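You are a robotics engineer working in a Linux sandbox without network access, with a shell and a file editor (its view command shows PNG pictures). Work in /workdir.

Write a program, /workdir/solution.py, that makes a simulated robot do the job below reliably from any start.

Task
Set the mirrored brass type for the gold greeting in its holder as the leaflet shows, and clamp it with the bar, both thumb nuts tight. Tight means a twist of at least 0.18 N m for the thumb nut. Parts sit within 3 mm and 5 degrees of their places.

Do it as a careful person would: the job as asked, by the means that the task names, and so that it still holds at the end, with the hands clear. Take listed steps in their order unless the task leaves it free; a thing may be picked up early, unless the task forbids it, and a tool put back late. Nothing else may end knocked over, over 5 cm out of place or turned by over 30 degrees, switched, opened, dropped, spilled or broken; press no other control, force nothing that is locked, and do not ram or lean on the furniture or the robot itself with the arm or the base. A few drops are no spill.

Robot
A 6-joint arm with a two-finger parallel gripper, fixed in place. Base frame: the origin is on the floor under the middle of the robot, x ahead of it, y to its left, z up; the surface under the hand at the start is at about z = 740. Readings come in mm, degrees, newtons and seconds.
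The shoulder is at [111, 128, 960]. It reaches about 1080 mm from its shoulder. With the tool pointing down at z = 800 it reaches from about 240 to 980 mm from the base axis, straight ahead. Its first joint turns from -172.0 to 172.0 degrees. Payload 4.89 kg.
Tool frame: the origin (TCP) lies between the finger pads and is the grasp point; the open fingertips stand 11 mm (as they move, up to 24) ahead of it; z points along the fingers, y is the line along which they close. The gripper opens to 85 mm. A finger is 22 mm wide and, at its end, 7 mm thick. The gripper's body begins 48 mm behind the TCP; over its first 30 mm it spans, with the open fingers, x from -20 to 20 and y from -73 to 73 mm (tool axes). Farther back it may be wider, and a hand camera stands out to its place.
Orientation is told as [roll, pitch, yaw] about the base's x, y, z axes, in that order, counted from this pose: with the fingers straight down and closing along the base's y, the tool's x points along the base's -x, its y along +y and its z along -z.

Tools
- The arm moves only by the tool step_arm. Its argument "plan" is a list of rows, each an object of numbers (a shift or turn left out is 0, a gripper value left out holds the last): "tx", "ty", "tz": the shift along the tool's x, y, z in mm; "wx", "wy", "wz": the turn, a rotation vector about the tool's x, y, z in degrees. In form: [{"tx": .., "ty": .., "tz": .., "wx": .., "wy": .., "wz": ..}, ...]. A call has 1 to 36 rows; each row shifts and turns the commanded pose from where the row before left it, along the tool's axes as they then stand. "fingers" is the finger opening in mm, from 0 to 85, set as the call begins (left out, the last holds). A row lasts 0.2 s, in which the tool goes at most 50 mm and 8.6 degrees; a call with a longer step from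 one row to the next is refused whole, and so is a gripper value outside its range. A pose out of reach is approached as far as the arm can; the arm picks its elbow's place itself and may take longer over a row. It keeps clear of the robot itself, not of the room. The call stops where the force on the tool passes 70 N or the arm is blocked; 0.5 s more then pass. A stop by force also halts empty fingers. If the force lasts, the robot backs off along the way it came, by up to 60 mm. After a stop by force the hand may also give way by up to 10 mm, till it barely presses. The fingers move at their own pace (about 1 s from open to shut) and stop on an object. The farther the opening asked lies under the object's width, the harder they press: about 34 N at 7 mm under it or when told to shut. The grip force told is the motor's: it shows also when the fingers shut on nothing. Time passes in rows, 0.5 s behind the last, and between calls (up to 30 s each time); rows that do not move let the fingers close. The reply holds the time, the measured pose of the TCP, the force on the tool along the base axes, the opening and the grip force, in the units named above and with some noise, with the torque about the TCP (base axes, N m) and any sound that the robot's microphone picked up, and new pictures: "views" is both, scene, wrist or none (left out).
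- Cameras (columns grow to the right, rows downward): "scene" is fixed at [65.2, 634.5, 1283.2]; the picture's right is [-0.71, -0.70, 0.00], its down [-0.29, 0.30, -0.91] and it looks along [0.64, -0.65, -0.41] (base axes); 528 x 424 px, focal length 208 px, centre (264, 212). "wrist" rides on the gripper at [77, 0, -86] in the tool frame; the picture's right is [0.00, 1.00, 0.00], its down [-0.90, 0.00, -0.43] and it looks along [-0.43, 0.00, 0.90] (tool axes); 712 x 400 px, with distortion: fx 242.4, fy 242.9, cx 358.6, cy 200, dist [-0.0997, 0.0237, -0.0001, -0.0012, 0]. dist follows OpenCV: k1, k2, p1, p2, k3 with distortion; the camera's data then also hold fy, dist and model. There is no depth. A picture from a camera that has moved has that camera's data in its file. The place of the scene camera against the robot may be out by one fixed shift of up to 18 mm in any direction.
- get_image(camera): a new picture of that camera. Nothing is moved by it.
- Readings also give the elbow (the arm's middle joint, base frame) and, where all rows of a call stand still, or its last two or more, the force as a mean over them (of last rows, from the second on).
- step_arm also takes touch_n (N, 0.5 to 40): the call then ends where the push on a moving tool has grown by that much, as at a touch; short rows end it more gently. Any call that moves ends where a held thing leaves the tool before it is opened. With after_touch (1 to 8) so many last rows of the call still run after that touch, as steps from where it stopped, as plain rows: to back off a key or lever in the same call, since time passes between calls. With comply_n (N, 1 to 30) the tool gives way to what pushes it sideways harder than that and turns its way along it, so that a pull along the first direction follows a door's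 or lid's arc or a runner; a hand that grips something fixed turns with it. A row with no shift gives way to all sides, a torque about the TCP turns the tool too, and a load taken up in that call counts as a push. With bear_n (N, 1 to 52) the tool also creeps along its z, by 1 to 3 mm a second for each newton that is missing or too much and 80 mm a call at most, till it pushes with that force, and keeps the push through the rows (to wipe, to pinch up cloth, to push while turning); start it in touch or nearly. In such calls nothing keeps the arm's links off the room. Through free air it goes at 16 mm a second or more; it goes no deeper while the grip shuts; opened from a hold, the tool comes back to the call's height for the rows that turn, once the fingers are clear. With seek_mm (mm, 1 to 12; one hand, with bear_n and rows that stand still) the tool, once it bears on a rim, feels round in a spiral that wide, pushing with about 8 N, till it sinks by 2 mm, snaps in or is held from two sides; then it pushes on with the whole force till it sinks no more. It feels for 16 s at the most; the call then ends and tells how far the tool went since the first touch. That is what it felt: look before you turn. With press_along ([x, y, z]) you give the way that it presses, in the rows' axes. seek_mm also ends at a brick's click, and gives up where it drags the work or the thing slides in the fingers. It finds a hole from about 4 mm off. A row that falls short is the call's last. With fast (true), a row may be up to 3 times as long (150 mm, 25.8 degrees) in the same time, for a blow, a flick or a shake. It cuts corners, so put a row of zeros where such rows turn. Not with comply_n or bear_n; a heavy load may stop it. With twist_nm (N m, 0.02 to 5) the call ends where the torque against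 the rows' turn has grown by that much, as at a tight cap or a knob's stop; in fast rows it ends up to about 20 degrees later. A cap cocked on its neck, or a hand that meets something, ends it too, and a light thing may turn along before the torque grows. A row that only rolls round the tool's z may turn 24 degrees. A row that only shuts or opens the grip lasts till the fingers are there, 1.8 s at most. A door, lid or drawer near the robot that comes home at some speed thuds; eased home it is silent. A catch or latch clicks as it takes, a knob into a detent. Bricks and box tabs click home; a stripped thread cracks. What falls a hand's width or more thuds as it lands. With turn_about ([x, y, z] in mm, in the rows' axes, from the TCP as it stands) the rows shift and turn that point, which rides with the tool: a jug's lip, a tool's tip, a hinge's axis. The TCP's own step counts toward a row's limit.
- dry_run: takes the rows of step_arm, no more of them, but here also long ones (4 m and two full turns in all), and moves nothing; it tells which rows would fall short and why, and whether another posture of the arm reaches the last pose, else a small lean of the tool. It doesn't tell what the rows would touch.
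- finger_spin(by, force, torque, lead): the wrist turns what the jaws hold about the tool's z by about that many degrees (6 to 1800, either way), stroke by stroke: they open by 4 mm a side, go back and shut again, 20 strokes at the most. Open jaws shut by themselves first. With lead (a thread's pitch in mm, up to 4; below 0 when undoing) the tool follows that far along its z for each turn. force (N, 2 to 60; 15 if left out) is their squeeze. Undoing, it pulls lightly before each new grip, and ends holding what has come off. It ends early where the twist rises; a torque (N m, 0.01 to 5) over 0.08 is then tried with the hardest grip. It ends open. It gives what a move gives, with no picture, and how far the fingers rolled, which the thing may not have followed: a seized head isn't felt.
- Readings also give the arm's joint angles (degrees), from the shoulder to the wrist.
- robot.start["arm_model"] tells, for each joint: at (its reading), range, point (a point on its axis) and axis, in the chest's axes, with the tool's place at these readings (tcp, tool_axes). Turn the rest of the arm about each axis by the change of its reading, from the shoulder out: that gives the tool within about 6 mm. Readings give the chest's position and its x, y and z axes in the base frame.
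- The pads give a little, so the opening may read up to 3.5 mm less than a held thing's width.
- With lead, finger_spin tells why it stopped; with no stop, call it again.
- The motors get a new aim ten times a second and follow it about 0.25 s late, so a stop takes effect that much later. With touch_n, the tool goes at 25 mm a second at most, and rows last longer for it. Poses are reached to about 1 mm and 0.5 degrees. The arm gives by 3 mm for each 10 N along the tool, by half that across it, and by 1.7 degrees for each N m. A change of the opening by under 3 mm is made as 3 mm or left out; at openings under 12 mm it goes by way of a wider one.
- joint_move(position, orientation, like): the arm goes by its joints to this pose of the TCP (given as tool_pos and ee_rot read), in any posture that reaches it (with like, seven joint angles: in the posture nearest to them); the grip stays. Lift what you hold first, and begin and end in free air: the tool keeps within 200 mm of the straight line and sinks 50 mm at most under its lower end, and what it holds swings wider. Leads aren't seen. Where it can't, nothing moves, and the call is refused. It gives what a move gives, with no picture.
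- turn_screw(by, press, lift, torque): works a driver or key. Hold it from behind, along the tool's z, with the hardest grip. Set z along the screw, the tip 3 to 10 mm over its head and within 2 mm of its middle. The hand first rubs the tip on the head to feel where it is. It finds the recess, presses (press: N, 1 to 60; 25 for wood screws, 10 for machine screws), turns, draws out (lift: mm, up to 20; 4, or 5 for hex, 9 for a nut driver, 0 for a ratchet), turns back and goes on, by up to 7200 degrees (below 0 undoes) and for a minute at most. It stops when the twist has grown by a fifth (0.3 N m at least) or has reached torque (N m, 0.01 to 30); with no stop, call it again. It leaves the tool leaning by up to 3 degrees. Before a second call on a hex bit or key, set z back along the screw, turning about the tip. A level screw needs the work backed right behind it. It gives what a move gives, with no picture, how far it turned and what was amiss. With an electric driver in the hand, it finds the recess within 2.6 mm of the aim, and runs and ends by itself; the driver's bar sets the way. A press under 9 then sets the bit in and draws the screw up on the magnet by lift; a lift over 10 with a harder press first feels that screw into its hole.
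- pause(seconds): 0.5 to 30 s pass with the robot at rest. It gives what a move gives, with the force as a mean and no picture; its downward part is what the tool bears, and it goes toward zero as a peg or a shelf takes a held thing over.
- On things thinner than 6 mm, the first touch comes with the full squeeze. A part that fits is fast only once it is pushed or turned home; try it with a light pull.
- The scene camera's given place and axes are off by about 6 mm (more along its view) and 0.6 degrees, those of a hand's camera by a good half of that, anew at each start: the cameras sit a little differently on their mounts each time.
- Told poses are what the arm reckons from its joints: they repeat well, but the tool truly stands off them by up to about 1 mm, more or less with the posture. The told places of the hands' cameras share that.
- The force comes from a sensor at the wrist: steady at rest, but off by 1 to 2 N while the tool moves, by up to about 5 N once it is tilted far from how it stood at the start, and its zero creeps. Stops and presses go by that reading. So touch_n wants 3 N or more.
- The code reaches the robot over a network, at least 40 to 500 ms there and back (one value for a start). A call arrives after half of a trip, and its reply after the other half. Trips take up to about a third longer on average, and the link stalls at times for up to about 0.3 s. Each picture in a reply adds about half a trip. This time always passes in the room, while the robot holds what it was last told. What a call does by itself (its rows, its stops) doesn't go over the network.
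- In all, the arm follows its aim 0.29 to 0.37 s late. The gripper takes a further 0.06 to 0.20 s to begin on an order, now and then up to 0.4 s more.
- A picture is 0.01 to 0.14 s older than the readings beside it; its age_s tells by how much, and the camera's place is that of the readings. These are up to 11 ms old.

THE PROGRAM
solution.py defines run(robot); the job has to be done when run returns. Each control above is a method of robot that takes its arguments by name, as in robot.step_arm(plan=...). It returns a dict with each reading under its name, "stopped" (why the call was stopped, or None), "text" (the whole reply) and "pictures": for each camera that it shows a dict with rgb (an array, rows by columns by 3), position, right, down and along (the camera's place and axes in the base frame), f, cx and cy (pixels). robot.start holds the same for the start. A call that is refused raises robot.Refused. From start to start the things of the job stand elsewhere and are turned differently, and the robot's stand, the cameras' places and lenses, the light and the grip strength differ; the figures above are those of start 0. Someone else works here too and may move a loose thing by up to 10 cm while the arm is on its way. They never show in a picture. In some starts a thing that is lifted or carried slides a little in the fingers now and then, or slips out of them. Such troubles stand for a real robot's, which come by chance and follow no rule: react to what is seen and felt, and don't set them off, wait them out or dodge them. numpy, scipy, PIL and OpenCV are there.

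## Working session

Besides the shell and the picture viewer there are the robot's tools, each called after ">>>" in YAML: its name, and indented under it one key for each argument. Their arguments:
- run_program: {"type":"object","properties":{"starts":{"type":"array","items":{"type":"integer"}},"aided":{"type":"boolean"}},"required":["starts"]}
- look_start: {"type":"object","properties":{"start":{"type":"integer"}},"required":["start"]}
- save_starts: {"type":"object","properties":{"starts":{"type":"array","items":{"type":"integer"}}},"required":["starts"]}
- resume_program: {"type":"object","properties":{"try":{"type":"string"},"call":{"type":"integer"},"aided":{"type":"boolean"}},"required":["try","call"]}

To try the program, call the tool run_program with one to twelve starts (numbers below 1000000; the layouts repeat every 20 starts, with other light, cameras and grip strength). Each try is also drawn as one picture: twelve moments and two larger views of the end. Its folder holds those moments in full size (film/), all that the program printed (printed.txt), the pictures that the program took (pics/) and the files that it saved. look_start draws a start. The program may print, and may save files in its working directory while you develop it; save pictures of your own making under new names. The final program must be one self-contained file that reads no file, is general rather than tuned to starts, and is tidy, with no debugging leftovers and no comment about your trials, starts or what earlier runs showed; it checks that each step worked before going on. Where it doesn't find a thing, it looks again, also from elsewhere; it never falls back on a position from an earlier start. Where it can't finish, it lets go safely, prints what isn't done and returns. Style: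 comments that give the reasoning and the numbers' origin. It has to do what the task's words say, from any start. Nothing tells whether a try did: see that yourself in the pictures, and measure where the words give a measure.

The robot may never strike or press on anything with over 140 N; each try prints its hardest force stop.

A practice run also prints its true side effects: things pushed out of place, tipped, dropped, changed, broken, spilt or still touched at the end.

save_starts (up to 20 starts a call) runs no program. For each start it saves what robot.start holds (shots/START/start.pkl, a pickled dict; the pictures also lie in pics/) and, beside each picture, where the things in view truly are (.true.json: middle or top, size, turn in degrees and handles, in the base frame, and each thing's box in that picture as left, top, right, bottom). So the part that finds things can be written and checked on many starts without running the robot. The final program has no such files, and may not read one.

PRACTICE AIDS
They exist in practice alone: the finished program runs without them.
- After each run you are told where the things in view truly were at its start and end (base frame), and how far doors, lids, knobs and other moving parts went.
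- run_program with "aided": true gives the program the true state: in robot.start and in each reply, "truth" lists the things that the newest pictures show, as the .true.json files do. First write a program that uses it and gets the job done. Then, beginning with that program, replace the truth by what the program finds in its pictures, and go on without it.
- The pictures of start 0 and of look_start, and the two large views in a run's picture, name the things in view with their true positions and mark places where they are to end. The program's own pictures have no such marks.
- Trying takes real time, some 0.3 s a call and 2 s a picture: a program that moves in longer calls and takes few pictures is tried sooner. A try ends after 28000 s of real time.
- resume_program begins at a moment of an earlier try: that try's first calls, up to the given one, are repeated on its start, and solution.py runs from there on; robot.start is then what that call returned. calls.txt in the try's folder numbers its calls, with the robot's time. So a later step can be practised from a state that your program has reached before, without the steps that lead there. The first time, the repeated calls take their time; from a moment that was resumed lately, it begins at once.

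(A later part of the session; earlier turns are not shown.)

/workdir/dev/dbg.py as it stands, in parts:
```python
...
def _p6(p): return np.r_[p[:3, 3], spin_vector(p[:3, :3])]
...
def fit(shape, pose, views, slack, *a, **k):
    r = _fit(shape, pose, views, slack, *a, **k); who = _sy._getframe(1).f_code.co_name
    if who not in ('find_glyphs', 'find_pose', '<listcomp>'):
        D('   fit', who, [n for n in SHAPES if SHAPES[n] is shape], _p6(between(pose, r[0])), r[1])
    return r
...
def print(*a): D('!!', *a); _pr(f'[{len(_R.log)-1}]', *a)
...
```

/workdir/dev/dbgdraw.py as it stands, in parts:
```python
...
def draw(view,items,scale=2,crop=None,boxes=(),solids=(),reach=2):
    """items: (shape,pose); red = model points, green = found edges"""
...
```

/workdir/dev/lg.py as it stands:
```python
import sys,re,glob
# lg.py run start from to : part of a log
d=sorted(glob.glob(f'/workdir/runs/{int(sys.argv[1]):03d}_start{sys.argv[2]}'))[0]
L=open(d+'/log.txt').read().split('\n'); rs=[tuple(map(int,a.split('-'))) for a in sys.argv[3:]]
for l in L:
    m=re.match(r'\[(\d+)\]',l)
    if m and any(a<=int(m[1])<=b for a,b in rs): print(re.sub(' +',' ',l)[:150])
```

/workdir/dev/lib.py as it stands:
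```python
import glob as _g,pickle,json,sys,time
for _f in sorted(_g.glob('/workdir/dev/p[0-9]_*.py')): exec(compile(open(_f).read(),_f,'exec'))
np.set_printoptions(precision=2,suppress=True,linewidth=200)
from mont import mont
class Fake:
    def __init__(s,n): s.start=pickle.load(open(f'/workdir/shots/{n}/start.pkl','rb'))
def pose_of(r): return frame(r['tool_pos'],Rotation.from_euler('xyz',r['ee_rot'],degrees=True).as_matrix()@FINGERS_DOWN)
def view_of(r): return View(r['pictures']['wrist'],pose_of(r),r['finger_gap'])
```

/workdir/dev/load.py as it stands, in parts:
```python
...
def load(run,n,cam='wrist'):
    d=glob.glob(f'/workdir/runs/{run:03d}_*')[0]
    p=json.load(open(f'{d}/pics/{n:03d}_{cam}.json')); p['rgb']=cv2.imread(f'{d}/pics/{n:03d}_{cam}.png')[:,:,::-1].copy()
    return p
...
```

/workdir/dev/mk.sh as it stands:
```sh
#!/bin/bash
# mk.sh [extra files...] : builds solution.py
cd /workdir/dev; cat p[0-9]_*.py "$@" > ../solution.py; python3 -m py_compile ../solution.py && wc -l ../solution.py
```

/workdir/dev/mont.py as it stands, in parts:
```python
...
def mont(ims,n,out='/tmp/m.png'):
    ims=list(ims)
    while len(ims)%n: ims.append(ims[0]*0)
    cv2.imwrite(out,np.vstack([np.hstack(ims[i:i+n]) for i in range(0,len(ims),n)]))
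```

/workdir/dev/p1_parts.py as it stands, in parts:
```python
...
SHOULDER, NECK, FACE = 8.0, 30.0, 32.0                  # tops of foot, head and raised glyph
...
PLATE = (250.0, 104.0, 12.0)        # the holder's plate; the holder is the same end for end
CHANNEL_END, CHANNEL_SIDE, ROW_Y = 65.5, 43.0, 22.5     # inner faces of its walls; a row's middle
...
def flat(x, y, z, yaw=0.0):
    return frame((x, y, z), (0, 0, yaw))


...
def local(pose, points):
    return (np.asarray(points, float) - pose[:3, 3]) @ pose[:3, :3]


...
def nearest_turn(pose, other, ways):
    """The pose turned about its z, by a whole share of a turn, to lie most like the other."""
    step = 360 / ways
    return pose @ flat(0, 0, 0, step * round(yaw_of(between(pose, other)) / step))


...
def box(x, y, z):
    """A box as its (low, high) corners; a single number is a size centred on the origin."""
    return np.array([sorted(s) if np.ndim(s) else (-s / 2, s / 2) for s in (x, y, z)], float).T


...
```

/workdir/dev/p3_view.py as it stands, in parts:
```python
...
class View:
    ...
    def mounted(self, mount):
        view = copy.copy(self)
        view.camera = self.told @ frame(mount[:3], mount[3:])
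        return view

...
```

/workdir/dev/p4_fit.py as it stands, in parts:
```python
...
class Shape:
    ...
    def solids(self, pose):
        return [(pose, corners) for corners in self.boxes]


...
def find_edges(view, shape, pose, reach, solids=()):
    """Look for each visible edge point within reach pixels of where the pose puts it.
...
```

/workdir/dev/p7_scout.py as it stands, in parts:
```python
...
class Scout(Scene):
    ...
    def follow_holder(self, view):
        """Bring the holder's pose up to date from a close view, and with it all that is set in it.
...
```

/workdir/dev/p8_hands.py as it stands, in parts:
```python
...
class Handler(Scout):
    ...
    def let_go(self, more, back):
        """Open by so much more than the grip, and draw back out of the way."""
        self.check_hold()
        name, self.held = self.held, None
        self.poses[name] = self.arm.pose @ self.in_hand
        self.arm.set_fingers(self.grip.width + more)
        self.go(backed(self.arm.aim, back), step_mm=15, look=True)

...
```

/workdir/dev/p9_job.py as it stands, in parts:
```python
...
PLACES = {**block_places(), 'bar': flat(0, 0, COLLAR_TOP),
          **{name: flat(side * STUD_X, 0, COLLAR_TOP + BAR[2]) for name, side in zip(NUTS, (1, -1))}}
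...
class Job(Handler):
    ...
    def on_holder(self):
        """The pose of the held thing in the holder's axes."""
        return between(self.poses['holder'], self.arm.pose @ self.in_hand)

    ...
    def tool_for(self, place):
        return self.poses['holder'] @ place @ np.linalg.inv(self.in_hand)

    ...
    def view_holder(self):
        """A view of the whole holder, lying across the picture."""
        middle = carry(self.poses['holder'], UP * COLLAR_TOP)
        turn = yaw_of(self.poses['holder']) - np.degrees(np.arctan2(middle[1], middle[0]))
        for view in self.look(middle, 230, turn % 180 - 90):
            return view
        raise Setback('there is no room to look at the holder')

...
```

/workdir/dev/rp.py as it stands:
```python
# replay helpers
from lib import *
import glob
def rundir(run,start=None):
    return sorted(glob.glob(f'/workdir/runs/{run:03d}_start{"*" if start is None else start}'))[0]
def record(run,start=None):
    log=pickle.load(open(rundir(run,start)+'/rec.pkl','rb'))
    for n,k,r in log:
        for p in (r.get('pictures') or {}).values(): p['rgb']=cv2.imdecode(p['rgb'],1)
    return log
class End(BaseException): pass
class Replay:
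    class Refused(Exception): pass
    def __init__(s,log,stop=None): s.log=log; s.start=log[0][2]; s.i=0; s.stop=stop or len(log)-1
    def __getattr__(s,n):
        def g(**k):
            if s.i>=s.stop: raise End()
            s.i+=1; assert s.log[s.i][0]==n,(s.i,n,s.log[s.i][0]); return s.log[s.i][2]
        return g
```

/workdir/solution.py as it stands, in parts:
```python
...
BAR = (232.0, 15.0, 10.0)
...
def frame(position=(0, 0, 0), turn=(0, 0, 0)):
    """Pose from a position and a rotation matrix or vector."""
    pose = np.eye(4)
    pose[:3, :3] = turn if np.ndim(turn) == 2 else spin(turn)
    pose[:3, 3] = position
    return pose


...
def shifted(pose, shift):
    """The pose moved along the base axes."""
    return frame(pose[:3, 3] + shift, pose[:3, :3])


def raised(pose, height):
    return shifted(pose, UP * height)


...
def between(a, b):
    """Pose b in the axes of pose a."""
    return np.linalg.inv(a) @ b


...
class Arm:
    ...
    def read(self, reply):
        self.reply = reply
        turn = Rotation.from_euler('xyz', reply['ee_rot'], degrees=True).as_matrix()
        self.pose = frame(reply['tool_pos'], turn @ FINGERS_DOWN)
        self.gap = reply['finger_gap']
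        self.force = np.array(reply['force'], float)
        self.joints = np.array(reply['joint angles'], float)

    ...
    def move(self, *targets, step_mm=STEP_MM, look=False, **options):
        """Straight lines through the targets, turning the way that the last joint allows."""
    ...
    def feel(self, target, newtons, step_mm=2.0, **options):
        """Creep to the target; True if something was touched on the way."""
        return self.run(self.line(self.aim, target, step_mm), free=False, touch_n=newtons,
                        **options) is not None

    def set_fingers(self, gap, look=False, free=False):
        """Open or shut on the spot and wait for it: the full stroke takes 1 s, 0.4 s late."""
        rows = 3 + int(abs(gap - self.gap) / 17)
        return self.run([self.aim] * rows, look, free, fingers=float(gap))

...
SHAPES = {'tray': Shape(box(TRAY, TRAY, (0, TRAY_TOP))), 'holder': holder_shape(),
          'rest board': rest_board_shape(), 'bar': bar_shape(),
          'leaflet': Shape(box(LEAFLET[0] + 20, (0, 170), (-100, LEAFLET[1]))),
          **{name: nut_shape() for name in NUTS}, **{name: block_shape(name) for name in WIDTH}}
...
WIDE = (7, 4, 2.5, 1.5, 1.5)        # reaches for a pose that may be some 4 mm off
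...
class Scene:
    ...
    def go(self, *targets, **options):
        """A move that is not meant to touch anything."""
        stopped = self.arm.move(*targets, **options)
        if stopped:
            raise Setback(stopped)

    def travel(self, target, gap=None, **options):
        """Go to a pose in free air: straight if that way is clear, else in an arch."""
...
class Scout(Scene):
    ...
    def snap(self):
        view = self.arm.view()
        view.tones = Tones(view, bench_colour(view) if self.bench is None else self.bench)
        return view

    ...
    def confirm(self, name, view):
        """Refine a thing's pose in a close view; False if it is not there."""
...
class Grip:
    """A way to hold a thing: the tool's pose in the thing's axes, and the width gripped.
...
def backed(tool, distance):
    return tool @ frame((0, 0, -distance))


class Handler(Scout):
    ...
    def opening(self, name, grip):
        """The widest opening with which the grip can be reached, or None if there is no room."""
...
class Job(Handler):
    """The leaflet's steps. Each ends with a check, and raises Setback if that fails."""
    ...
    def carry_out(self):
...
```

View /tmp/m.png

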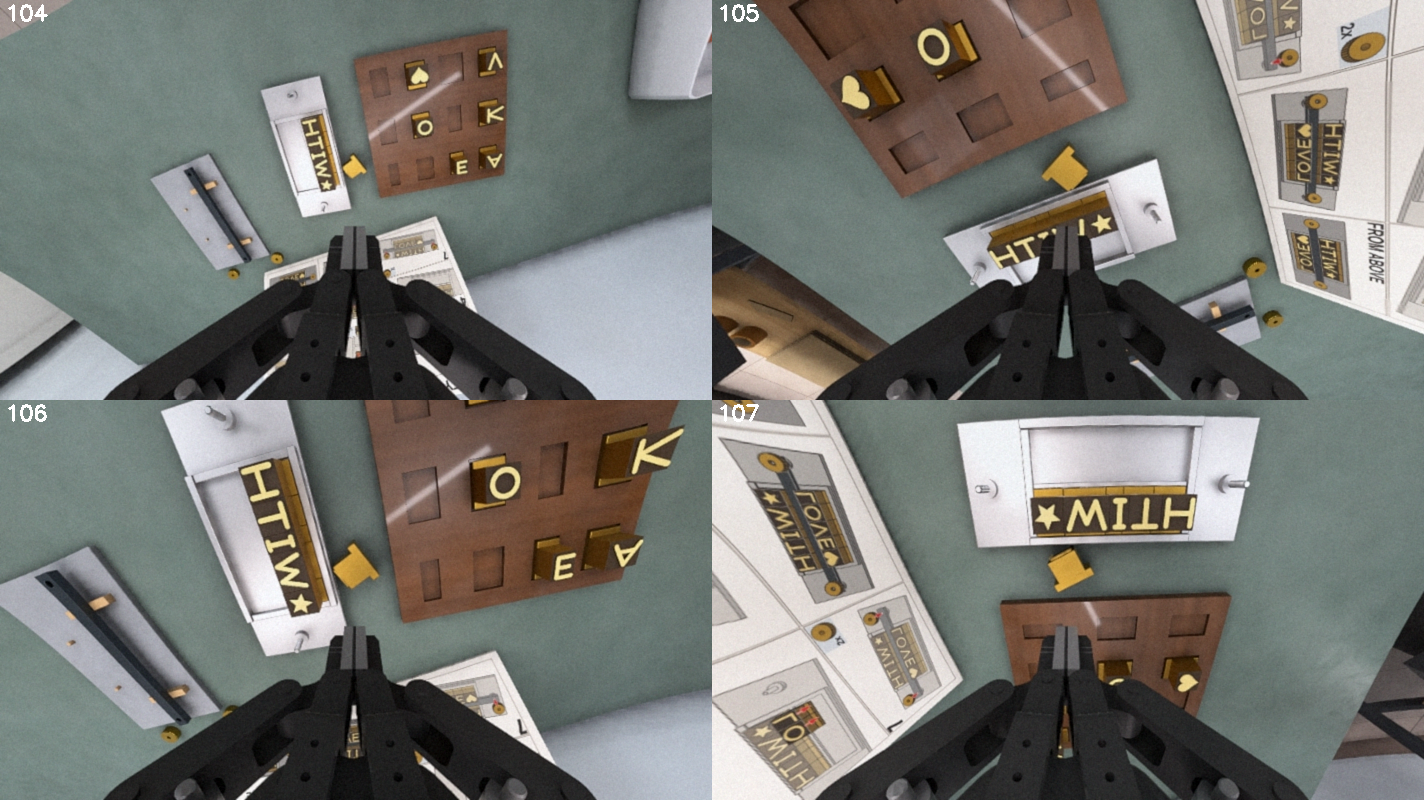

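```bash
cd /workdir/dev; cat > st.py <<'E'
# st.py RUN START CALL : pickle the job's state at that call (replayed with that run's own code)
import sys,glob,pickle,cv2,numpy as np,builtins
run,start,call=map(int,sys.argv[1:4])
d=sorted(glob.glob(f'/workdir/runs/{run:03d}_start{start}'))[0]
src=open(d+'/solution.py').read().split('# ---- DEV ONLY ----')[0]
G={}; exec(compile(src,'sol','exec'),G)
log=pickle.load(open(d+'/rec.pkl','rb'))
for n,k,r in log:
    for p in (r.get('pictures') or {}).values(): p['rgb']=cv2.imdecode(p['rgb'],1)
class End(BaseException): pass
class Replay:
    class Refused(Exception): pass
    def __init__(s): s.start=log[0][2]; s.i=0
    def __getattr__(s,n):
        def g(**k):
            if s.i>=call: raise End()
            s.i+=1; assert log[s.i][0]==n; return log[s.i][2]
        return g
j=G['Job'](Replay())
try: j.carry_out()
except End: pass
except G['GiveUp'] as e: print(e)
def vw(v): 
    d=dict(v.__dict__); d['tones']=dict(d['tones'].__dict__); return d
S=dict(poses=j.poses,last_seen=j.last_seen,done=j.done,held=j.held,in_hand=j.in_hand,bench=j.bench,views=[vw(v) for v in j.survey_views],
  mount=j.arm.mount,aim=j.arm.aim,doubt=j.arm.doubt,grip=j.grip and dict(j.grip.__dict__),start={k:v for k,v in log[0][2].items() if k!='pictures'})
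pickle.dump(S,open(f'/workdir/dev/state_{run}_{start}_{call}.pkl','wb')); print('done',j.done,'held',j.held,'missing',[n for n in G['SHAPES'] if n not in j.poses])
E
cat > res.py <<'E'

def load_job(robot,key):
    S=_pk.load(open(f'/workdir/dev/state_{key}.pkl','rb'))
    robot.start=dict(S['start'],**robot.start); robot.start.setdefault('pictures',{})
    j=Job(robot)
    for k in ('poses','last_seen','done','held','in_hand','bench'): setattr(j,k,S[k])
    def obj(c,d):
        o=c.__new__(c); o.__dict__.update(d); return o
    j.survey_views=[obj(View,dict(v,tones=obj(Tones,v['tones']))) for v in S['views']]
    j.grip=S['grip'] and obj(Grip,S['grip'])
    j.arm.mount,j.arm.aim,j.arm.doubt=S['mount'],S['aim'],S['doubt']
    return j
E
python3 st.py 23 3 220; python3 st.py 23 1 107; python3 st.py 23 3 234
cat > ex14.py <<'E'
def _run(robot):
    j=load_job(robot,'23_3_220'); arm=j.arm
    for x,z in ((-85,-6.0),(-80,1.5),(-85,-6.0)):
        g=Grip((x,0,z),(0,0,180),BAR[1])
        bar=j.poses['bar']; tool=bar@g.pose
        j.travel(backed(tool,50),31,look=True); print('confirm',j.confirm('bar',j.snap()),j.opening('bar',g))
        bar=j.poses['bar']; tool=bar@g.pose
        j.go(backed(tool,22)); arm.feel(tool,6,4); arm.set_fingers(0,look=True)
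        ih=between(arm.pose,bar)
        def rep(tag):
            v=j.snap(); P=arm.pose@ih
            c=frame((x,0,5))
            best=max((fit(SHAPES['bar'],P@c@frame(turn=(0,p,0))@np.linalg.inv(c),[v],(0.3,1,3,0,3,1),WIDE) for p in (0,4,8,14)),key=lambda r:r[1])
            print(tag,_p6(between(P@c,best[0]@c)),round(best[1],2),arm.force,np.array(arm.reply['moment'])@P[:3,:3]*10,arm.gap,arm.reply['stopped'])
        rep('shut')
        arm.move(raised(tool,12),step_mm=6,look=True); rep('12')
        arm.move(raised(tool,40),step_mm=15,look=True); rep('40')
        arm.run([arm.aim]*15,look=True); rep('wait')
        arm.move(shifted(raised(tool,60),bar[:3,1]*-20),raised(tool,40),step_mm=20,look=True); rep('moved')
        if arm.gap<5: return
        arm.move(raised(tool,12),step_mm=15); arm.feel(raised(tool,-2),5,2); arm.set_fingers(31); arm.move(raised(tool,50))
E
./mk.sh dbg.py res.py ex14.py
```

```text
Setback: stopped in row 4: the held thing left the tool; the commanded pose is now the measured one
Setback: stopped in row 7: the held thing left the tool; the commanded pose is now the measured one
Setback: stopped in row 4: the held thing left the tool; the commanded pose is now the measured one
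done ['star', 'W', 'I', 'T', 'H', 'L', 'O', 'V', 'E', 'heart'] held None missing []
Setback: stopped in row 23: the held thing left the tool; the commanded pose is now the measured one
Setback: there is no room to grip the L
done ['star', 'W', 'I', 'T', 'H'] held None missing ['L']
Setback: stopped in row 4: the held thing left the tool; the commanded pose is now the measured one
Setback: stopped in row 7: the held thing left the tool; the commanded pose is now the measured one
Setback: stopped in row 4: the held thing left the tool; the commanded pose is now the measured one
Setback: stopped in row 7: the held thing left the tool; the commanded pose is now the measured one
Setback: there is no room to grip the bar
done ['star', 'W', 'I', 'T', 'H', 'L', 'O', 'V', 'E', 'heart'] held None missing ['bar']
1905 ../solution.py
```

>>> resume_program:
  try: "023_start3"
  call: 220

```text
start 3: the program ran to its end; ended at 690 s after 36 calls; force stops 0; side effects: none; picture: runs/024_start3/film.png
truly, at the start (base frame, mm): type holder middle [663.0, 270.0, 760.0], turned -149.0 degrees; brass star block middle [528.0, 351.0, 763.0], turned -39.0 degrees; letter w block middle [435.0, 427.0, 763.0], turned -39.0 degrees; letter i block middle [632.0, 479.0, 763.0], turned -39.0 degrees; letter t block middle [580.0, 415.0, 763.0], turned -39.0 degrees; letter h block middle [586.0, 517.0, 763.0], turned -39.0 degrees; letter l block middle [487.0, 491.0, 763.0], turned -39.0 degrees; letter o block middle [534.0, 453.0, 763.0], turned -39.0 degrees; letter v block middle [389.0, 465.0, 763.0], turned -39.0 degrees; letter e block middle [539.0, 554.0, 763.0], turned -39.0 degrees; brass heart block middle [482.0, 389.0, 763.0], turned -39.0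 degrees; clamp bar middle [881.0, 133.0, 764.0], turned 46.0 degrees; thumb nut middle [1008.0, 132.0, 755.0], turned -34.0 degrees; thumb nut middle [971.0, 77.0, 755.0], turned 146.0 degrees
truly, at the end (base frame, mm): type holder middle [663.0, 270.0, 760.0], turned -149.0 degrees; brass star block middle [697.0, 317.0, 768.0], turned 31.0 degrees; letter w block middle [671.0, 301.0, 768.0], turned 31.0 degrees; letter i block middle [649.0, 288.0, 768.0], turned 31.0 degrees; letter t block middle [631.0, 278.0, 768.0], turned 31.0 degrees; letter h block middle [608.0, 264.0, 768.0], turned 31.0 degrees; letter l block middle [722.0, 279.0, 768.0], turned 31.0 degrees; letter o block middle [700.0, 267.0, 768.0], turned 31.0 degrees; letter v block middle [676.0, 252.0, 768.0], turned 31.0 degrees; letter e block middle [655.0, 239.0, 768.0], turned 31.0 degrees; brass heart block middle [632.0, 225.0, 768.0], turned 31.0 degrees; clamp bar middle [881.0, 134.0, 764.0], turned 47.0 degrees; thumb nut middle [971.0, 77.0, 755.0], turned 146.0 degrees; clamp board middle [903.0, 113.0, 749.0], turned -44.0 degrees; leaflet middle [905.0, 466.0, 873.0], turned -45.0 degrees
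[1] confirm True None
[4] shut [-0.   0.3  0.5 -0.  -0.  -0. ] 0.92 [ 1.  -0.7  3.8] [-0.6 -0.1 -0.2] 14.8 None
[5] 12 [-0.1 -0.1  0.1  0.   1.8  0.1] 0.91 [ 0.4 -0.2 -0.9] [ 0.5  1.7 -0.1] 14.8 None
[6] 40 [-0.3 -0.  -0.8  0.  12.8  0.1] 0.98 [ 0.3 -0.2 -1.2] [0.6 1.5 0.1] 14.8 None
[7] wait [ 0.4  0.1  0.   0.  11.7  0. ] 1.0 [ 0.4 -0.4 -1.3] [ 0.7  1.4 -0.1] 14.8 None
[8] moved [ 0.3  0.4 -0.4 -0.  11.3 -0.1] 1.0 [ 0.7 -0.3  0.7] [ 0.4 -0.1 -0.6] 14.8 None
[13] confirm True 31.0
[16] shut [-0.  -0.3  0.2  0.  -0.3  0.4] 0.91 [-1.1 -0.4  2.5] [-0.1  0.  -0.1] 14.8 None
[17] 12 [-0.2 -0.6 -0.7  0.   4.4  0.4] 0.92 [ 0.6  0.2 -1.6] [ 0.4  2.3 -0.1] 14.8 None
[18] 40 [-0.3 -0.5 -1.   0.1 14.1  0.4] 0.97 [ 0.3  0.4 -1.6] [ 0.1  2.  -0.1] 14.8 None
[19] wait [-0.2 -0.5 -0.9  0.1 14.4  0.4] 0.96 [-0.1 -0.1 -1.4] [-0.1  0.6 -0.2] 14.8 None
[20] moved [-0.4 -0.7 -1.7  0.  14.6  0.3] 0.94 [ 0.6 -0.2  1.1] [-0.3 -1.1 -0.9] 14.8 None
[25] confirm True None
[28] shut [-0.   0.2  0.4 -0.  -0.3 -0. ] 0.86 [-0.9  1.   4. ] [ 0.1 -0.2  0.2] 14.8 None
[29] 12 [-0.1  0.  -0.1  0.   2.2  0.1] 0.91 [-0.1  0.7 -1.2] [-0.9  1.9 -0.1] 14.8 None
[30] 40 [ 0.2  0.  -0.4  0.  10.8  0. ] 0.98 [-0.3  0.3 -1.8] [-0.5  1.6 -0. ] 14.8 None
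[31] wait [-0.4  0.1 -1.3  0.  12.2  0. ] 0.97 [ 0.3  0.4 -1. ] [-0.1  1.6 -0.1] 14.8 None
[32] moved [-0.5  0.  -1.5 -0.  12.5 -0.1] 0.99 [1.1 0.1 1.4] [-0.7 -1.6 -1.2] 14.8 None
```

```bash
cd /workdir/dev; python3 st.py 23 5 176 | tail -1
cat > ex15.py <<'E'
def _run(robot):
    j=load_job(robot,'23_5_176'); arm=j.arm
    home=j.poses['bar'].copy()
    for depth,dx,dy,dyaw in ((5,0,0,0),(5,1.0,0,0),(5,-1.0,0,0),(5,0,0.8,0),(8,0,0,0),(8,0.8,0,0),(8,-0.8,0,0),(8,0,0,0.4)):
        g=Grip((20,0,10-depth),(0,0,180),BAR[1])
        j.poses['bar']=home; tool=home@g.pose
        j.travel(backed(tool,50),31,look=True); ok=j.confirm('bar',j.snap())
        bar=j.poses.pop('bar'); tool=bar@g.pose
        j.go(backed(tool,22)); arm.feel(tool,6,4); arm.set_fingers(0)
        j.held,j.grip,j.in_hand='bar',g,between(arm.pose,bar)
        arm.move(raised(tool,12),step_mm=6); arm.move(raised(tool,60),step_mm=15)
        place=nearest_turn(PLACES['bar'],j.on_holder(),2)
        side=np.sign(local(j.poses['holder'],bar[:3,3])[1])
        j.travel(shifted(j.tool_for(place),j.poses['holder'][:3,:3]@(0,85*side,55)),step_mm=20,look=True)
        v=j.snap(); P,sh=fit(SHAPES['bar'],arm.pose@j.in_hand,[v],(1,1,3,0,3,1),WIDE)
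        print(depth,dx,dy,dyaw,ok,'hand',_p6(between(arm.pose@j.in_hand,P)),round(sh,2),arm.gap)
        j.in_hand=between(arm.pose,P); j.follow_holder(v)
        tool=j.tool_for(place@flat(dx,dy,0,dyaw)); top=44.3-(10-depth)-20
        j.go(raised(tool,55),raised(tool,top+10),step_mm=15)
        t=arm.feel(raised(tool,top),3,1.0); p=between(place,j.on_holder())
        print('   touch',t,_p6(p),arm.force)
        j.let_go(10,50); snd=arm.reply.get('sound')
        v=j.view_holder(); j.follow_holder(v); W=j.poses['holder']@place
        ta=[(j.poses['holder'], box(2 * CHANNEL_END, 2 * CHANNEL_SIDE, (0, PLATE[2] + FACE)))]
        f=[fit(SHAPES['bar'],raised(W,z),[v],(2,1,2,3,3,2),WIDE,j.solids('bar')+ta) for z in (0,10,20)]
        P,sh=max(f,key=lambda r:r[1]); print('   result',_p6(between(W,P)),[round(x[1],2) for x in f],snd)
        # back to the rests by the end
        g=Grip((-80,0,1.5),(0,0,180),BAR[1]); tool=P@g.pose
        j.travel(backed(tool,50),28); j.go(backed(tool,22)); arm.feel(tool,6,4); arm.set_fingers(0)
        j.poses.pop('bar'); j.held,j.grip,j.in_hand='bar',g,between(arm.pose,P)
        arm.move(raised(tool,25),step_mm=3); arm.move(raised(tool,70),step_mm=15)
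        tool=home@g.pose; j.travel(raised(tool,70),step_mm=20); j.go(raised(tool,10),step_mm=15); arm.feel(raised(tool,-3),4,2); j.let_go(12,50)
E
./mk.sh dbg.py res.py ex15.py
```

```text
done ['star', 'W', 'I', 'T', 'H', 'L', 'O', 'V', 'E', 'heart'] held None missing []
1916 ../solution.py
```

>>> resume_program:
  try: "023_start5"
  call: 176

```text
start 5: the program ran to its end; ended at 606 s after 32 calls; force stops 0; side effects: none; picture: runs/025_start5/film.png
truly, at the start (base frame, mm): type holder middle [712.0, 275.0, 760.0], turned 67.0 degrees; brass star block middle [561.0, 398.0, 763.0], turned -45.0 degrees; letter w block middle [476.0, 483.0, 763.0], turned -45.0 degrees; letter i block middle [740.0, 511.0, 756.0], turned -32.0 degrees; letter t block middle [619.0, 456.0, 763.0], turned -45.0 degrees; letter h block middle [634.0, 556.0, 763.0], turned -45.0 degrees; letter l block middle [534.0, 541.0, 763.0], turned -45.0 degrees; letter o block middle [576.0, 499.0, 763.0], turned -45.0 degrees; letter v block middle [433.0, 525.0, 763.0], turned -45.0 degrees; letter e block middle [592.0, 599.0, 763.0], turned -45.0 degrees; brass heart block middle [518.0, 441.0, 763.0], turned -45.0 degrees; clamp bar middle [902.0, 173.0, 764.0], turned 45.0 degrees; thumb nut middle [1030.0, 183.0, 755.0], turned -151.0 degrees; thumb nut middle [951.0, 66.0, 752.0], turned -165.0 degrees
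truly, at the end (base frame, mm): type holder middle [712.0, 275.0, 760.0], turned 67.0 degrees; brass star block middle [711.0, 333.0, 768.0], turned 67.0 degrees; letter w block middle [700.0, 305.0, 768.0], turned 67.0 degrees; letter i block middle [690.0, 281.0, 768.0], turned 67.0 degrees; letter t block middle [682.0, 262.0, 768.0], turned 67.0 degrees; letter h block middle [671.0, 237.0, 768.0], turned 67.0 degrees; letter l block middle [753.0, 317.0, 768.0], turned 67.0 degrees; letter o block middle [744.0, 294.0, 768.0], turned 67.0 degrees; letter v block middle [733.0, 268.0, 768.0], turned 67.0 degrees; letter e block middle [723.0, 245.0, 768.0], turned 67.0 degrees; brass heart block middle [713.0, 221.0, 768.0], turned 67.0 degrees; clamp bar middle [901.0, 174.0, 764.0], turned 45.0 degrees; thumb nut middle [951.0, 66.0, 752.0], turned -165.0 degrees; clamp board middle [923.0, 152.0, 749.0], turned -45.0 degrees; type board middle [555.0, 520.0, 746.0], turned -45.0 degrees; leaflet middle [931.0, 516.0, 873.0], turned -44.0 degrees
[7] 5 0 0 0 True hand [0.1 1.  0.7 0.  0.1 0. ] 0.98 14.7
[9]    touch True [-0.1  0.8 22.7  0.1  0.2  0. ] [ 0.2  0.2 -2.7]
[12]    result [ 0.3 -0.1  0.4 -1.3  0.2 -0.2] [0.92, 0.81, 0.21] None
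[30] 5 1.0 0 0 True hand [ 0.  0.  0. -0.  0. -0.] 0.0 0.0
[32]    touch False [ 1.3 -0.2 19.5 -0.  -0.1 -0.1] [-0.1  0.5 -0.8]
Traceback (most recent call last):
  File "solution.py", line 1869, in run
    try: _run(_R)
         ~~~~^^^^
  File "solution.py", line 1906, in _run
    j.let_go(10,50); snd=arm.reply.get('sound')
    ~~~~~~~~^^^^^^^
  File "solution.py", line 1506, in let_go
    self.check_hold()
    ~~~~~~~~~~~~~~~^^
  File "solution.py", line 1465, in check_hold
    raise Setback(f'the {self.held} is not in the fingers')
<run_path>.Setback: the bar is not in the fingers
```

```bash
cd /workdir/dev; cat > cl.py <<'E'
from rp import *
log=record(int(sys.argv[1]),int(sys.argv[2]))
for i in range(int(sys.argv[3]),min(int(sys.argv[4])+1,len(log))):
    r=log[i][2]; k=log[i][1]
    print(i,*[f'{a}={b}' for a,b in k.items() if a not in('plan','views')],len(k.get('plan',[])),r['t'],*r['tool_pos'],'|',*r['ee_rot'],'|',*r['force'],'|',r['finger_gap'],(r['stopped'] or '')[11:45])
E
python3 cl.py 25 5 1 9;  python3 cl.py 25 5 23 32
```

```text
1 fingers=31.0 6 538.0 915.0 188.1 837.8 | 0.0 0.0 -134.8 | -0.3 0.6 -0.6 | 31.2 
2 2 539.5 914.9 189.4 810.7 | 0.0 0.0 -134.8 | 0.0 0.4 -0.6 | 31.2 
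3 touch_n=6 6 541.5 915.0 189.3 788.6 | 0.0 0.0 -134.8 | -0.1 -0.3 -0.5 | 31.2 
4 fingers=0.0 4 543.7 914.9 189.3 788.7 | 0.0 0.0 -134.8 | -0.4 -0.3 0.3 | 14.7 
5 3 545.1 914.9 189.5 800.3 | 0.0 0.1 -134.8 | -0.8 1.0 -3.3 | 14.7 
6 5 547.0 915.1 188.8 848.3 | 0.0 0.1 -134.8 | 0.4 -0.2 -3.6 | 14.7 
7 8 549.4 795.2 260.6 844.9 | -0.1 -0.1 -112.6 | -0.2 -0.2 -4.0 | 14.7 
8 10 552.5 717.4 293.8 818.7 | -0.1 0.0 -112.6 | -0.1 0.0 -3.1 | 14.7 
9 touch_n=3 11 555.3 717.7 294.0 811.7 | -0.1 -0.1 -112.6 | 0.2 0.2 -2.7 | 14.7 row 11: the force on the tool chan
23 5 587.3 844.8 117.6 835.7 | 0.0 0.0 -134.8 | -0.6 0.5 -1.3 | 27.5 
24 fingers=31.0 4 589.1 915.2 189.0 838.5 | 0.0 -0.1 -134.8 | -0.7 0.2 -1.0 | 31.7 
25 2 590.6 915.2 188.8 810.2 | 0.0 0.0 -134.8 | -0.5 0.2 -0.6 | 31.7 
26 touch_n=6 6 592.6 915.3 189.0 788.0 | 0.0 0.0 -134.8 | -0.6 0.4 -0.7 | 31.7 
27 fingers=0.0 4 594.8 915.2 189.0 788.3 | 0.0 0.0 -134.8 | -1.2 0.4 -0.2 | 14.7 
28 3 596.2 915.1 189.2 799.6 | 0.0 0.1 -134.8 | -0.4 0.7 -4.1 | 14.7 
29 5 597.6 915.6 189.2 844.6 | 0.1 0.1 -134.8 | -0.5 0.8 -1.1 | 0.0 row 4: the held thing left the too
30 8 600.1 796.7 262.1 844.4 | 0.0 0.1 -112.7 | 0.0 0.3 -0.9 | 0.0 
31 10 603.1 718.3 295.6 818.3 | -0.1 0.1 -112.7 | 0.2 0.6 -0.7 | 0.0 
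32 touch_n=3 10 605.9 718.5 295.3 808.8 | 0.0 0.1 -112.7 | -0.1 0.5 -0.8 | 0.0 
```

```bash
cd /workdir/dev; grep '!!\|fit_bar' ../runs/023_start9/log.txt; python3 st.py 23 9 $(grep fit_bar ../runs/023_start9/log.txt | head -1 | sed 's/\[\([0-9]*\)\].*/\1/') | tail -1; ls state_*; grep -n "clamp board" -o ../runs/023_start9/*.txt | head -2
```

```text
[98] !! Setback: stopped in row 19: the held thing left the tool; the commanded pose is now the measured one
[177] fit_bar bar 0 t 604.40
[242] !! The type is set and clamped, both nuts tight.
done ['star', 'W', 'I', 'T', 'H', 'L', 'O', 'V', 'E', 'heart'] held None missing []
state_23_1_107.pkl
state_23_3_220.pkl
state_23_3_234.pkl
state_23_5_176.pkl
state_23_9_177.pkl
```

```bash
cd /workdir/dev; python3 - <<'E'
s=open('ex15.py').read()
s=s.replace("23_5_176","23_9_177").replace("(5,0,0,0),","").replace("        arm.move(raised(tool,12),step_mm=6); arm.move(raised(tool,60),step_mm=15)\n","        j.in_hand[1,3]=0; arm.move(raised(tool,12),step_mm=6); arm.move(raised(tool,60),step_mm=15)\n        if arm.gap<5: j.held=None; print('slip'); continue\n")
s=s.replace("arm.feel(raised(tool,top),3,1.0)","arm.feel(raised(tool,top),6,1.0)")
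s=s.replace("        tool=home@g.pose; j.travel(raised(tool,70)","        tool=home@g.pose; j.travel(raised(tool,70)")
open('ex15.py','w').write(s)
E
./mk.sh dbg.py res.py ex15.py
```

```text
1917 ../solution.py
```

>>> resume_program:
  try: "023_start9"
  call: 177

```text
start 9: the program ran to its end; ended at 672 s after 23 calls; force stops 0; side effects: ft board is still touched; picture: runs/026_start9/film.png
truly, at the start (base frame, mm): type holder middle [677.0, 328.0, 760.0], turned -122.0 degrees; brass star block middle [472.0, 455.0, 763.0], turned -47.0 degrees; letter w block middle [389.0, 543.0, 763.0], turned -47.0 degrees; letter i block middle [591.0, 568.0, 763.0], turned -47.0 degrees; letter t block middle [531.0, 511.0, 763.0], turned -47.0 degrees; letter h block middle [550.0, 611.0, 763.0], turned -47.0 degrees; letter l block middle [449.0, 599.0, 763.0], turned -47.0 degrees; letter o block middle [490.0, 555.0, 763.0], turned -47.0 degrees; letter v block middle [348.0, 586.0, 763.0], turned -47.0 degrees; letter e block middle [509.0, 655.0, 763.0], turned -47.0 degrees; brass heart block middle [431.0, 499.0, 763.0], turned -47.0 degrees; clamp bar middle [838.0, 230.0, 764.0], turned 52.0 degrees; thumb nut middle [921.0, 263.0, 755.0], turned 80.0 degrees; thumb nut middle [824.0, 296.0, 752.0], turned 92.0 degrees; type board middle [470.0, 577.0, 746.0], turned -47.0 degrees
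truly, at the end (base frame, mm): type holder middle [677.0, 328.0, 760.0], turned -122.0 degrees; letter h block middle [632.0, 297.0, 768.0], turned 58.0 degrees; letter o block middle [712.0, 342.0, 768.0], turned 58.0 degrees; letter v block middle [697.0, 318.0, 768.0], turned 58.0 degrees; letter e block middle [684.0, 297.0, 768.0], turned 58.0 degrees; brass heart block middle [670.0, 274.0, 768.0], turned 58.0 degrees; clamp bar middle [879.0, 200.0, 762.0], turned 57.0 degrees; thumb nut middle [824.0, 296.0, 752.0], turned 92.0 degrees; clamp board middle [862.0, 212.0, 749.0], turned -38.0 degrees; leaflet middle [871.0, 572.0, 873.0], turned -45.0 degrees
[7] 5 1.0 0 0 True hand [-0.3  0.5  1.8  0.   0.7  0.1] 0.97 14.8
[10]    touch False [ 0.9 -0.4 19.5  0.3  0.2  0.2] [-0.2 -0.2 -2.8]
[14]    result [ 2.5  2.  -3.1 -2.2 -2.9  1.9] [0.62, 0.25, 0.04] None
Traceback (most recent call last):
  File "solution.py", line 1869, in run
    try: _run(_R)
         ~~~~^^^^
  File "solution.py", line 1917, in _run
    tool=home@g.pose; j.travel(raised(tool,70),step_mm=20); j.go(raised(tool,10),step_mm=15); arm.feel(raised(tool,-3),4,2); j.let_go(12,50)
                                                                                                                             ~~~~~~~~^^^^^^^
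  File "solution.py", line 1506, in let_go
    self.check_hold()
    ~~~~~~~~~~~~~~~^^
  File "solution.py", line 1465, in check_hold
    raise Setback(f'the {self.held} is not in the fingers')
<run_path>.Setback: the bar is not in the fingers
```

```bash
cd /workdir/dev; python3 cl.py 26 9 1 23; cat > pic.py <<'E'
from rp import *
log=record(int(sys.argv[1]),int(sys.argv[2])); ims=[]
for i in map(int,sys.argv[3:]):
    while 'wrist' not in (log[i][2].get('pictures') or {}): i+=1
    im=log[i][2]['pictures']['wrist']['rgb'][:,:,::-1].copy()
    cv2.putText(im,str(i),(5,20),0,0.7,(255,255,255),2); ims.append(im)
mont(ims,2 if len(ims)>1 else 1)
E
python3 pic.py 26 9 1 7 12 13
```

```text
1 fingers=31.0 6 607.0 850.7 244.8 838.1 | -0.2 -0.3 -127.6 | -0.8 -0.7 -0.8 | 31.1 
2 2 608.8 849.8 245.6 809.5 | -0.2 -0.3 -127.6 | -0.6 -0.6 0.1 | 31.1 
3 touch_n=6 6 611.2 850.3 245.6 787.9 | -0.2 -0.3 -127.6 | 0.1 -0.4 0.3 | 31.1 
4 fingers=0.0 4 613.5 850.3 245.5 788.0 | -0.2 -0.3 -127.6 | -0.8 -0.6 0.2 | 14.8 
5 3 615.2 850.1 245.6 800.2 | -0.1 -0.2 -127.6 | -0.3 -0.2 -4.0 | 14.8 
6 5 617.4 850.5 246.0 848.4 | -0.2 -0.2 -127.6 | -0.9 -0.3 -4.2 | 14.8 
7 7 620.1 759.5 298.5 844.0 | -0.2 -0.8 -121.7 | -0.5 0.1 -2.9 | 14.8 
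8 20 625.7 635.4 306.8 1034.6 | 0.0 0.3 25.9 | -0.6 -1.2 -3.6 | 14.8 
9 26 633.1 887.2 219.6 816.7 | -0.4 0.2 -127.3 | -0.6 -0.7 -3.3 | 14.8 
10 touch_n=6 10 636.3 887.0 218.5 806.9 | -0.5 0.2 -127.3 | -0.2 -0.2 -2.8 | 14.8 
11 fingers=25.0 3 638.4 886.9 218.4 806.9 | -0.5 0.2 -127.4 | -0.2 -1.0 -0.5 | 25.5 
12 5 640.5 887.0 218.6 857.0 | -0.4 0.2 -127.3 | -0.5 -0.8 -0.9 | 25.5 
13 13 644.6 878.8 199.3 893.1 | 0.0 0.1 -37.6 | -0.9 -0.5 -0.3 | 25.5 
14 8 647.7 828.9 192.4 1034.6 | 0.2 0.3 13.3 | 0.0 0.0 -0.8 | 25.5 
15 fingers=28.0 19 653.7 828.2 134.4 828.7 | 2.3 2.7 -125.3 | -0.2 -0.1 -0.3 | 28.5 
16 2 655.3 829.4 134.9 800.9 | 2.3 2.7 -125.3 | -0.6 -0.5 -0.5 | 28.5 
17 touch_n=6 6 657.6 830.6 135.7 783.8 | 2.2 2.7 -125.3 | 0.1 0.1 0.7 | 28.5 row 6: the force on the tool chang
18 fingers=0.0 4 660.2 830.5 135.5 785.5 | 2.3 2.8 -125.3 | -0.6 -0.5 3.1 | 0.0 
19 8 662.9 830.8 135.5 803.7 | 2.3 2.7 -125.3 | -0.5 -0.5 -0.4 | 0.0 
20 5 665.0 830.8 136.3 849.4 | 2.3 2.7 -125.3 | 0.0 -0.5 -0.9 | 0.0 
21 4 667.0 789.7 166.5 855.8 | -0.2 -0.1 -127.6 | -0.4 -0.8 -0.6 | 0.0 
22 6 669.3 789.3 166.4 794.7 | -0.2 -0.1 -127.6 | -0.6 -0.2 -0.2 | 0.0 
23 touch_n=4 7 671.8 789.4 166.5 782.8 | -0.2 -0.1 -127.6 | -1.1 -1.1 2.1 | 0.0 
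```

View /tmp/m.png

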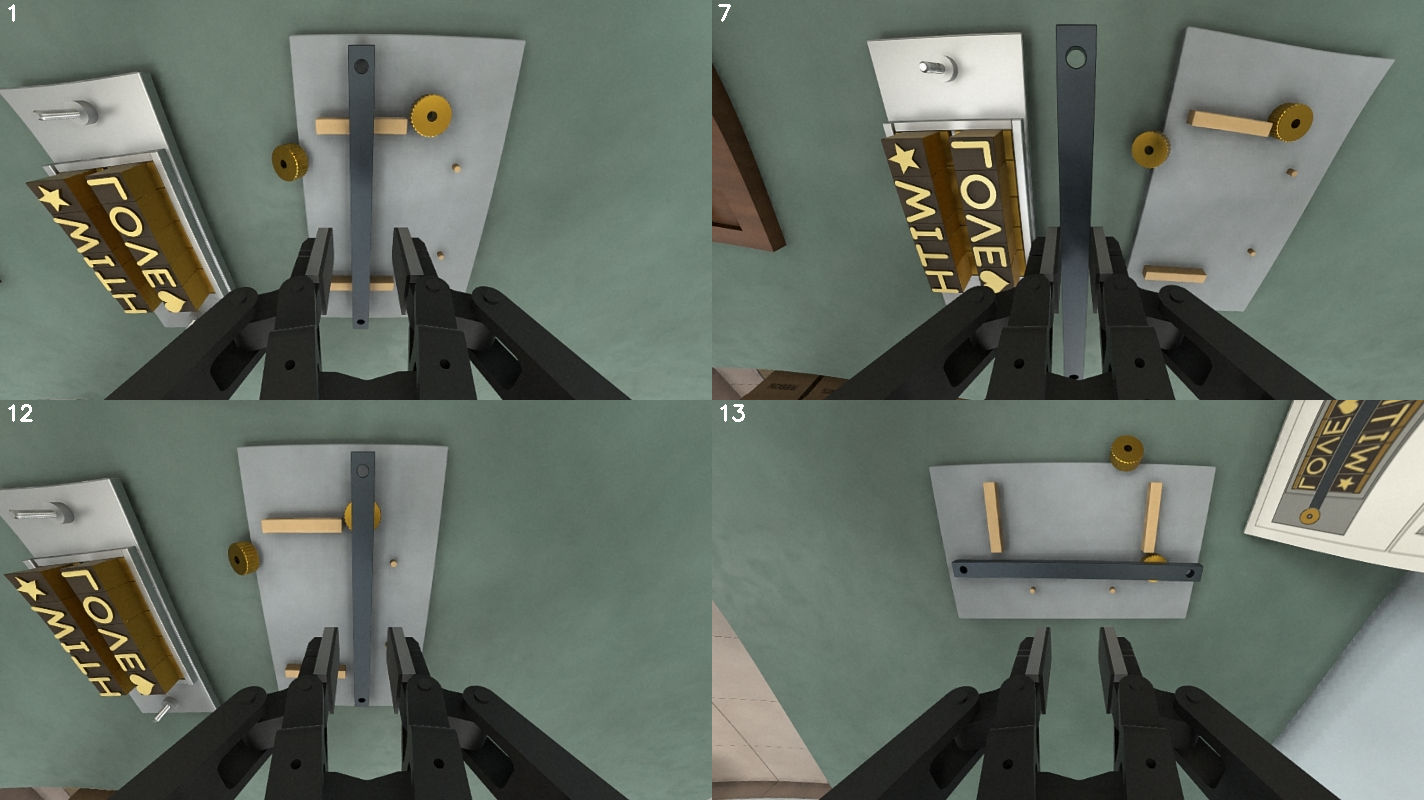

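```bash
cd /workdir/dev; python3 lg.py 26 9 1-9; cat > v11.py <<'E'
from rp import *
from dbgdraw import draw
S=pickle.load(open('state_23_9_177.pkl','rb'))
log=record(26,9); v=view_of(log[7][2]).mounted(S['mount'])
H=S['poses']['holder']
sol=[s for n,p in S['poses'].items() if n not in('holder','bar') for s in SHAPES[n].solids(p)]
P,sh=fit(SHAPES['holder'],H,[v],(5,5,1.5,0,0,2),WIDE,sol); print(between(H,P)[:3,3],sh)
for q in (H,P):
    m=find_edges(v,SHAPES['holder'],q,1.5,sol); print(len(m[0]),m[3])
mont([draw(v,[(SHAPES['holder'],H)],3,crop=((250,160),130,150),solids=sol,reach=4),draw(v,[(SHAPES['holder'],P)],3,crop=((250,160),130,150),solids=sol)],2)
E
python3 v11.py
```

```text
[1] fit <genexpr> ['bar'] [0.1 0.6 0. 0. 0. 0. ] 0.85
[7] fit _run ['bar'] [-0.3 0.5 1.8 0. 0.7 0.1] 0.97
[7] !! 5 1.00 0 0 True hand [-0.3 0.5 1.8 0. 0.7 0.1] 0.97 14.80
[7] fit follow_holder ['holder'] [ 1. 3.3 -1.2 0. 0. -1.7] 0.39
[8] fit find_boards ['holder'] [-0.5 7. 0. 0. 0. 0.3] 0.44
[ 0.97  3.3  -1.22] 0.3937007874015748
111 119
116 126
```

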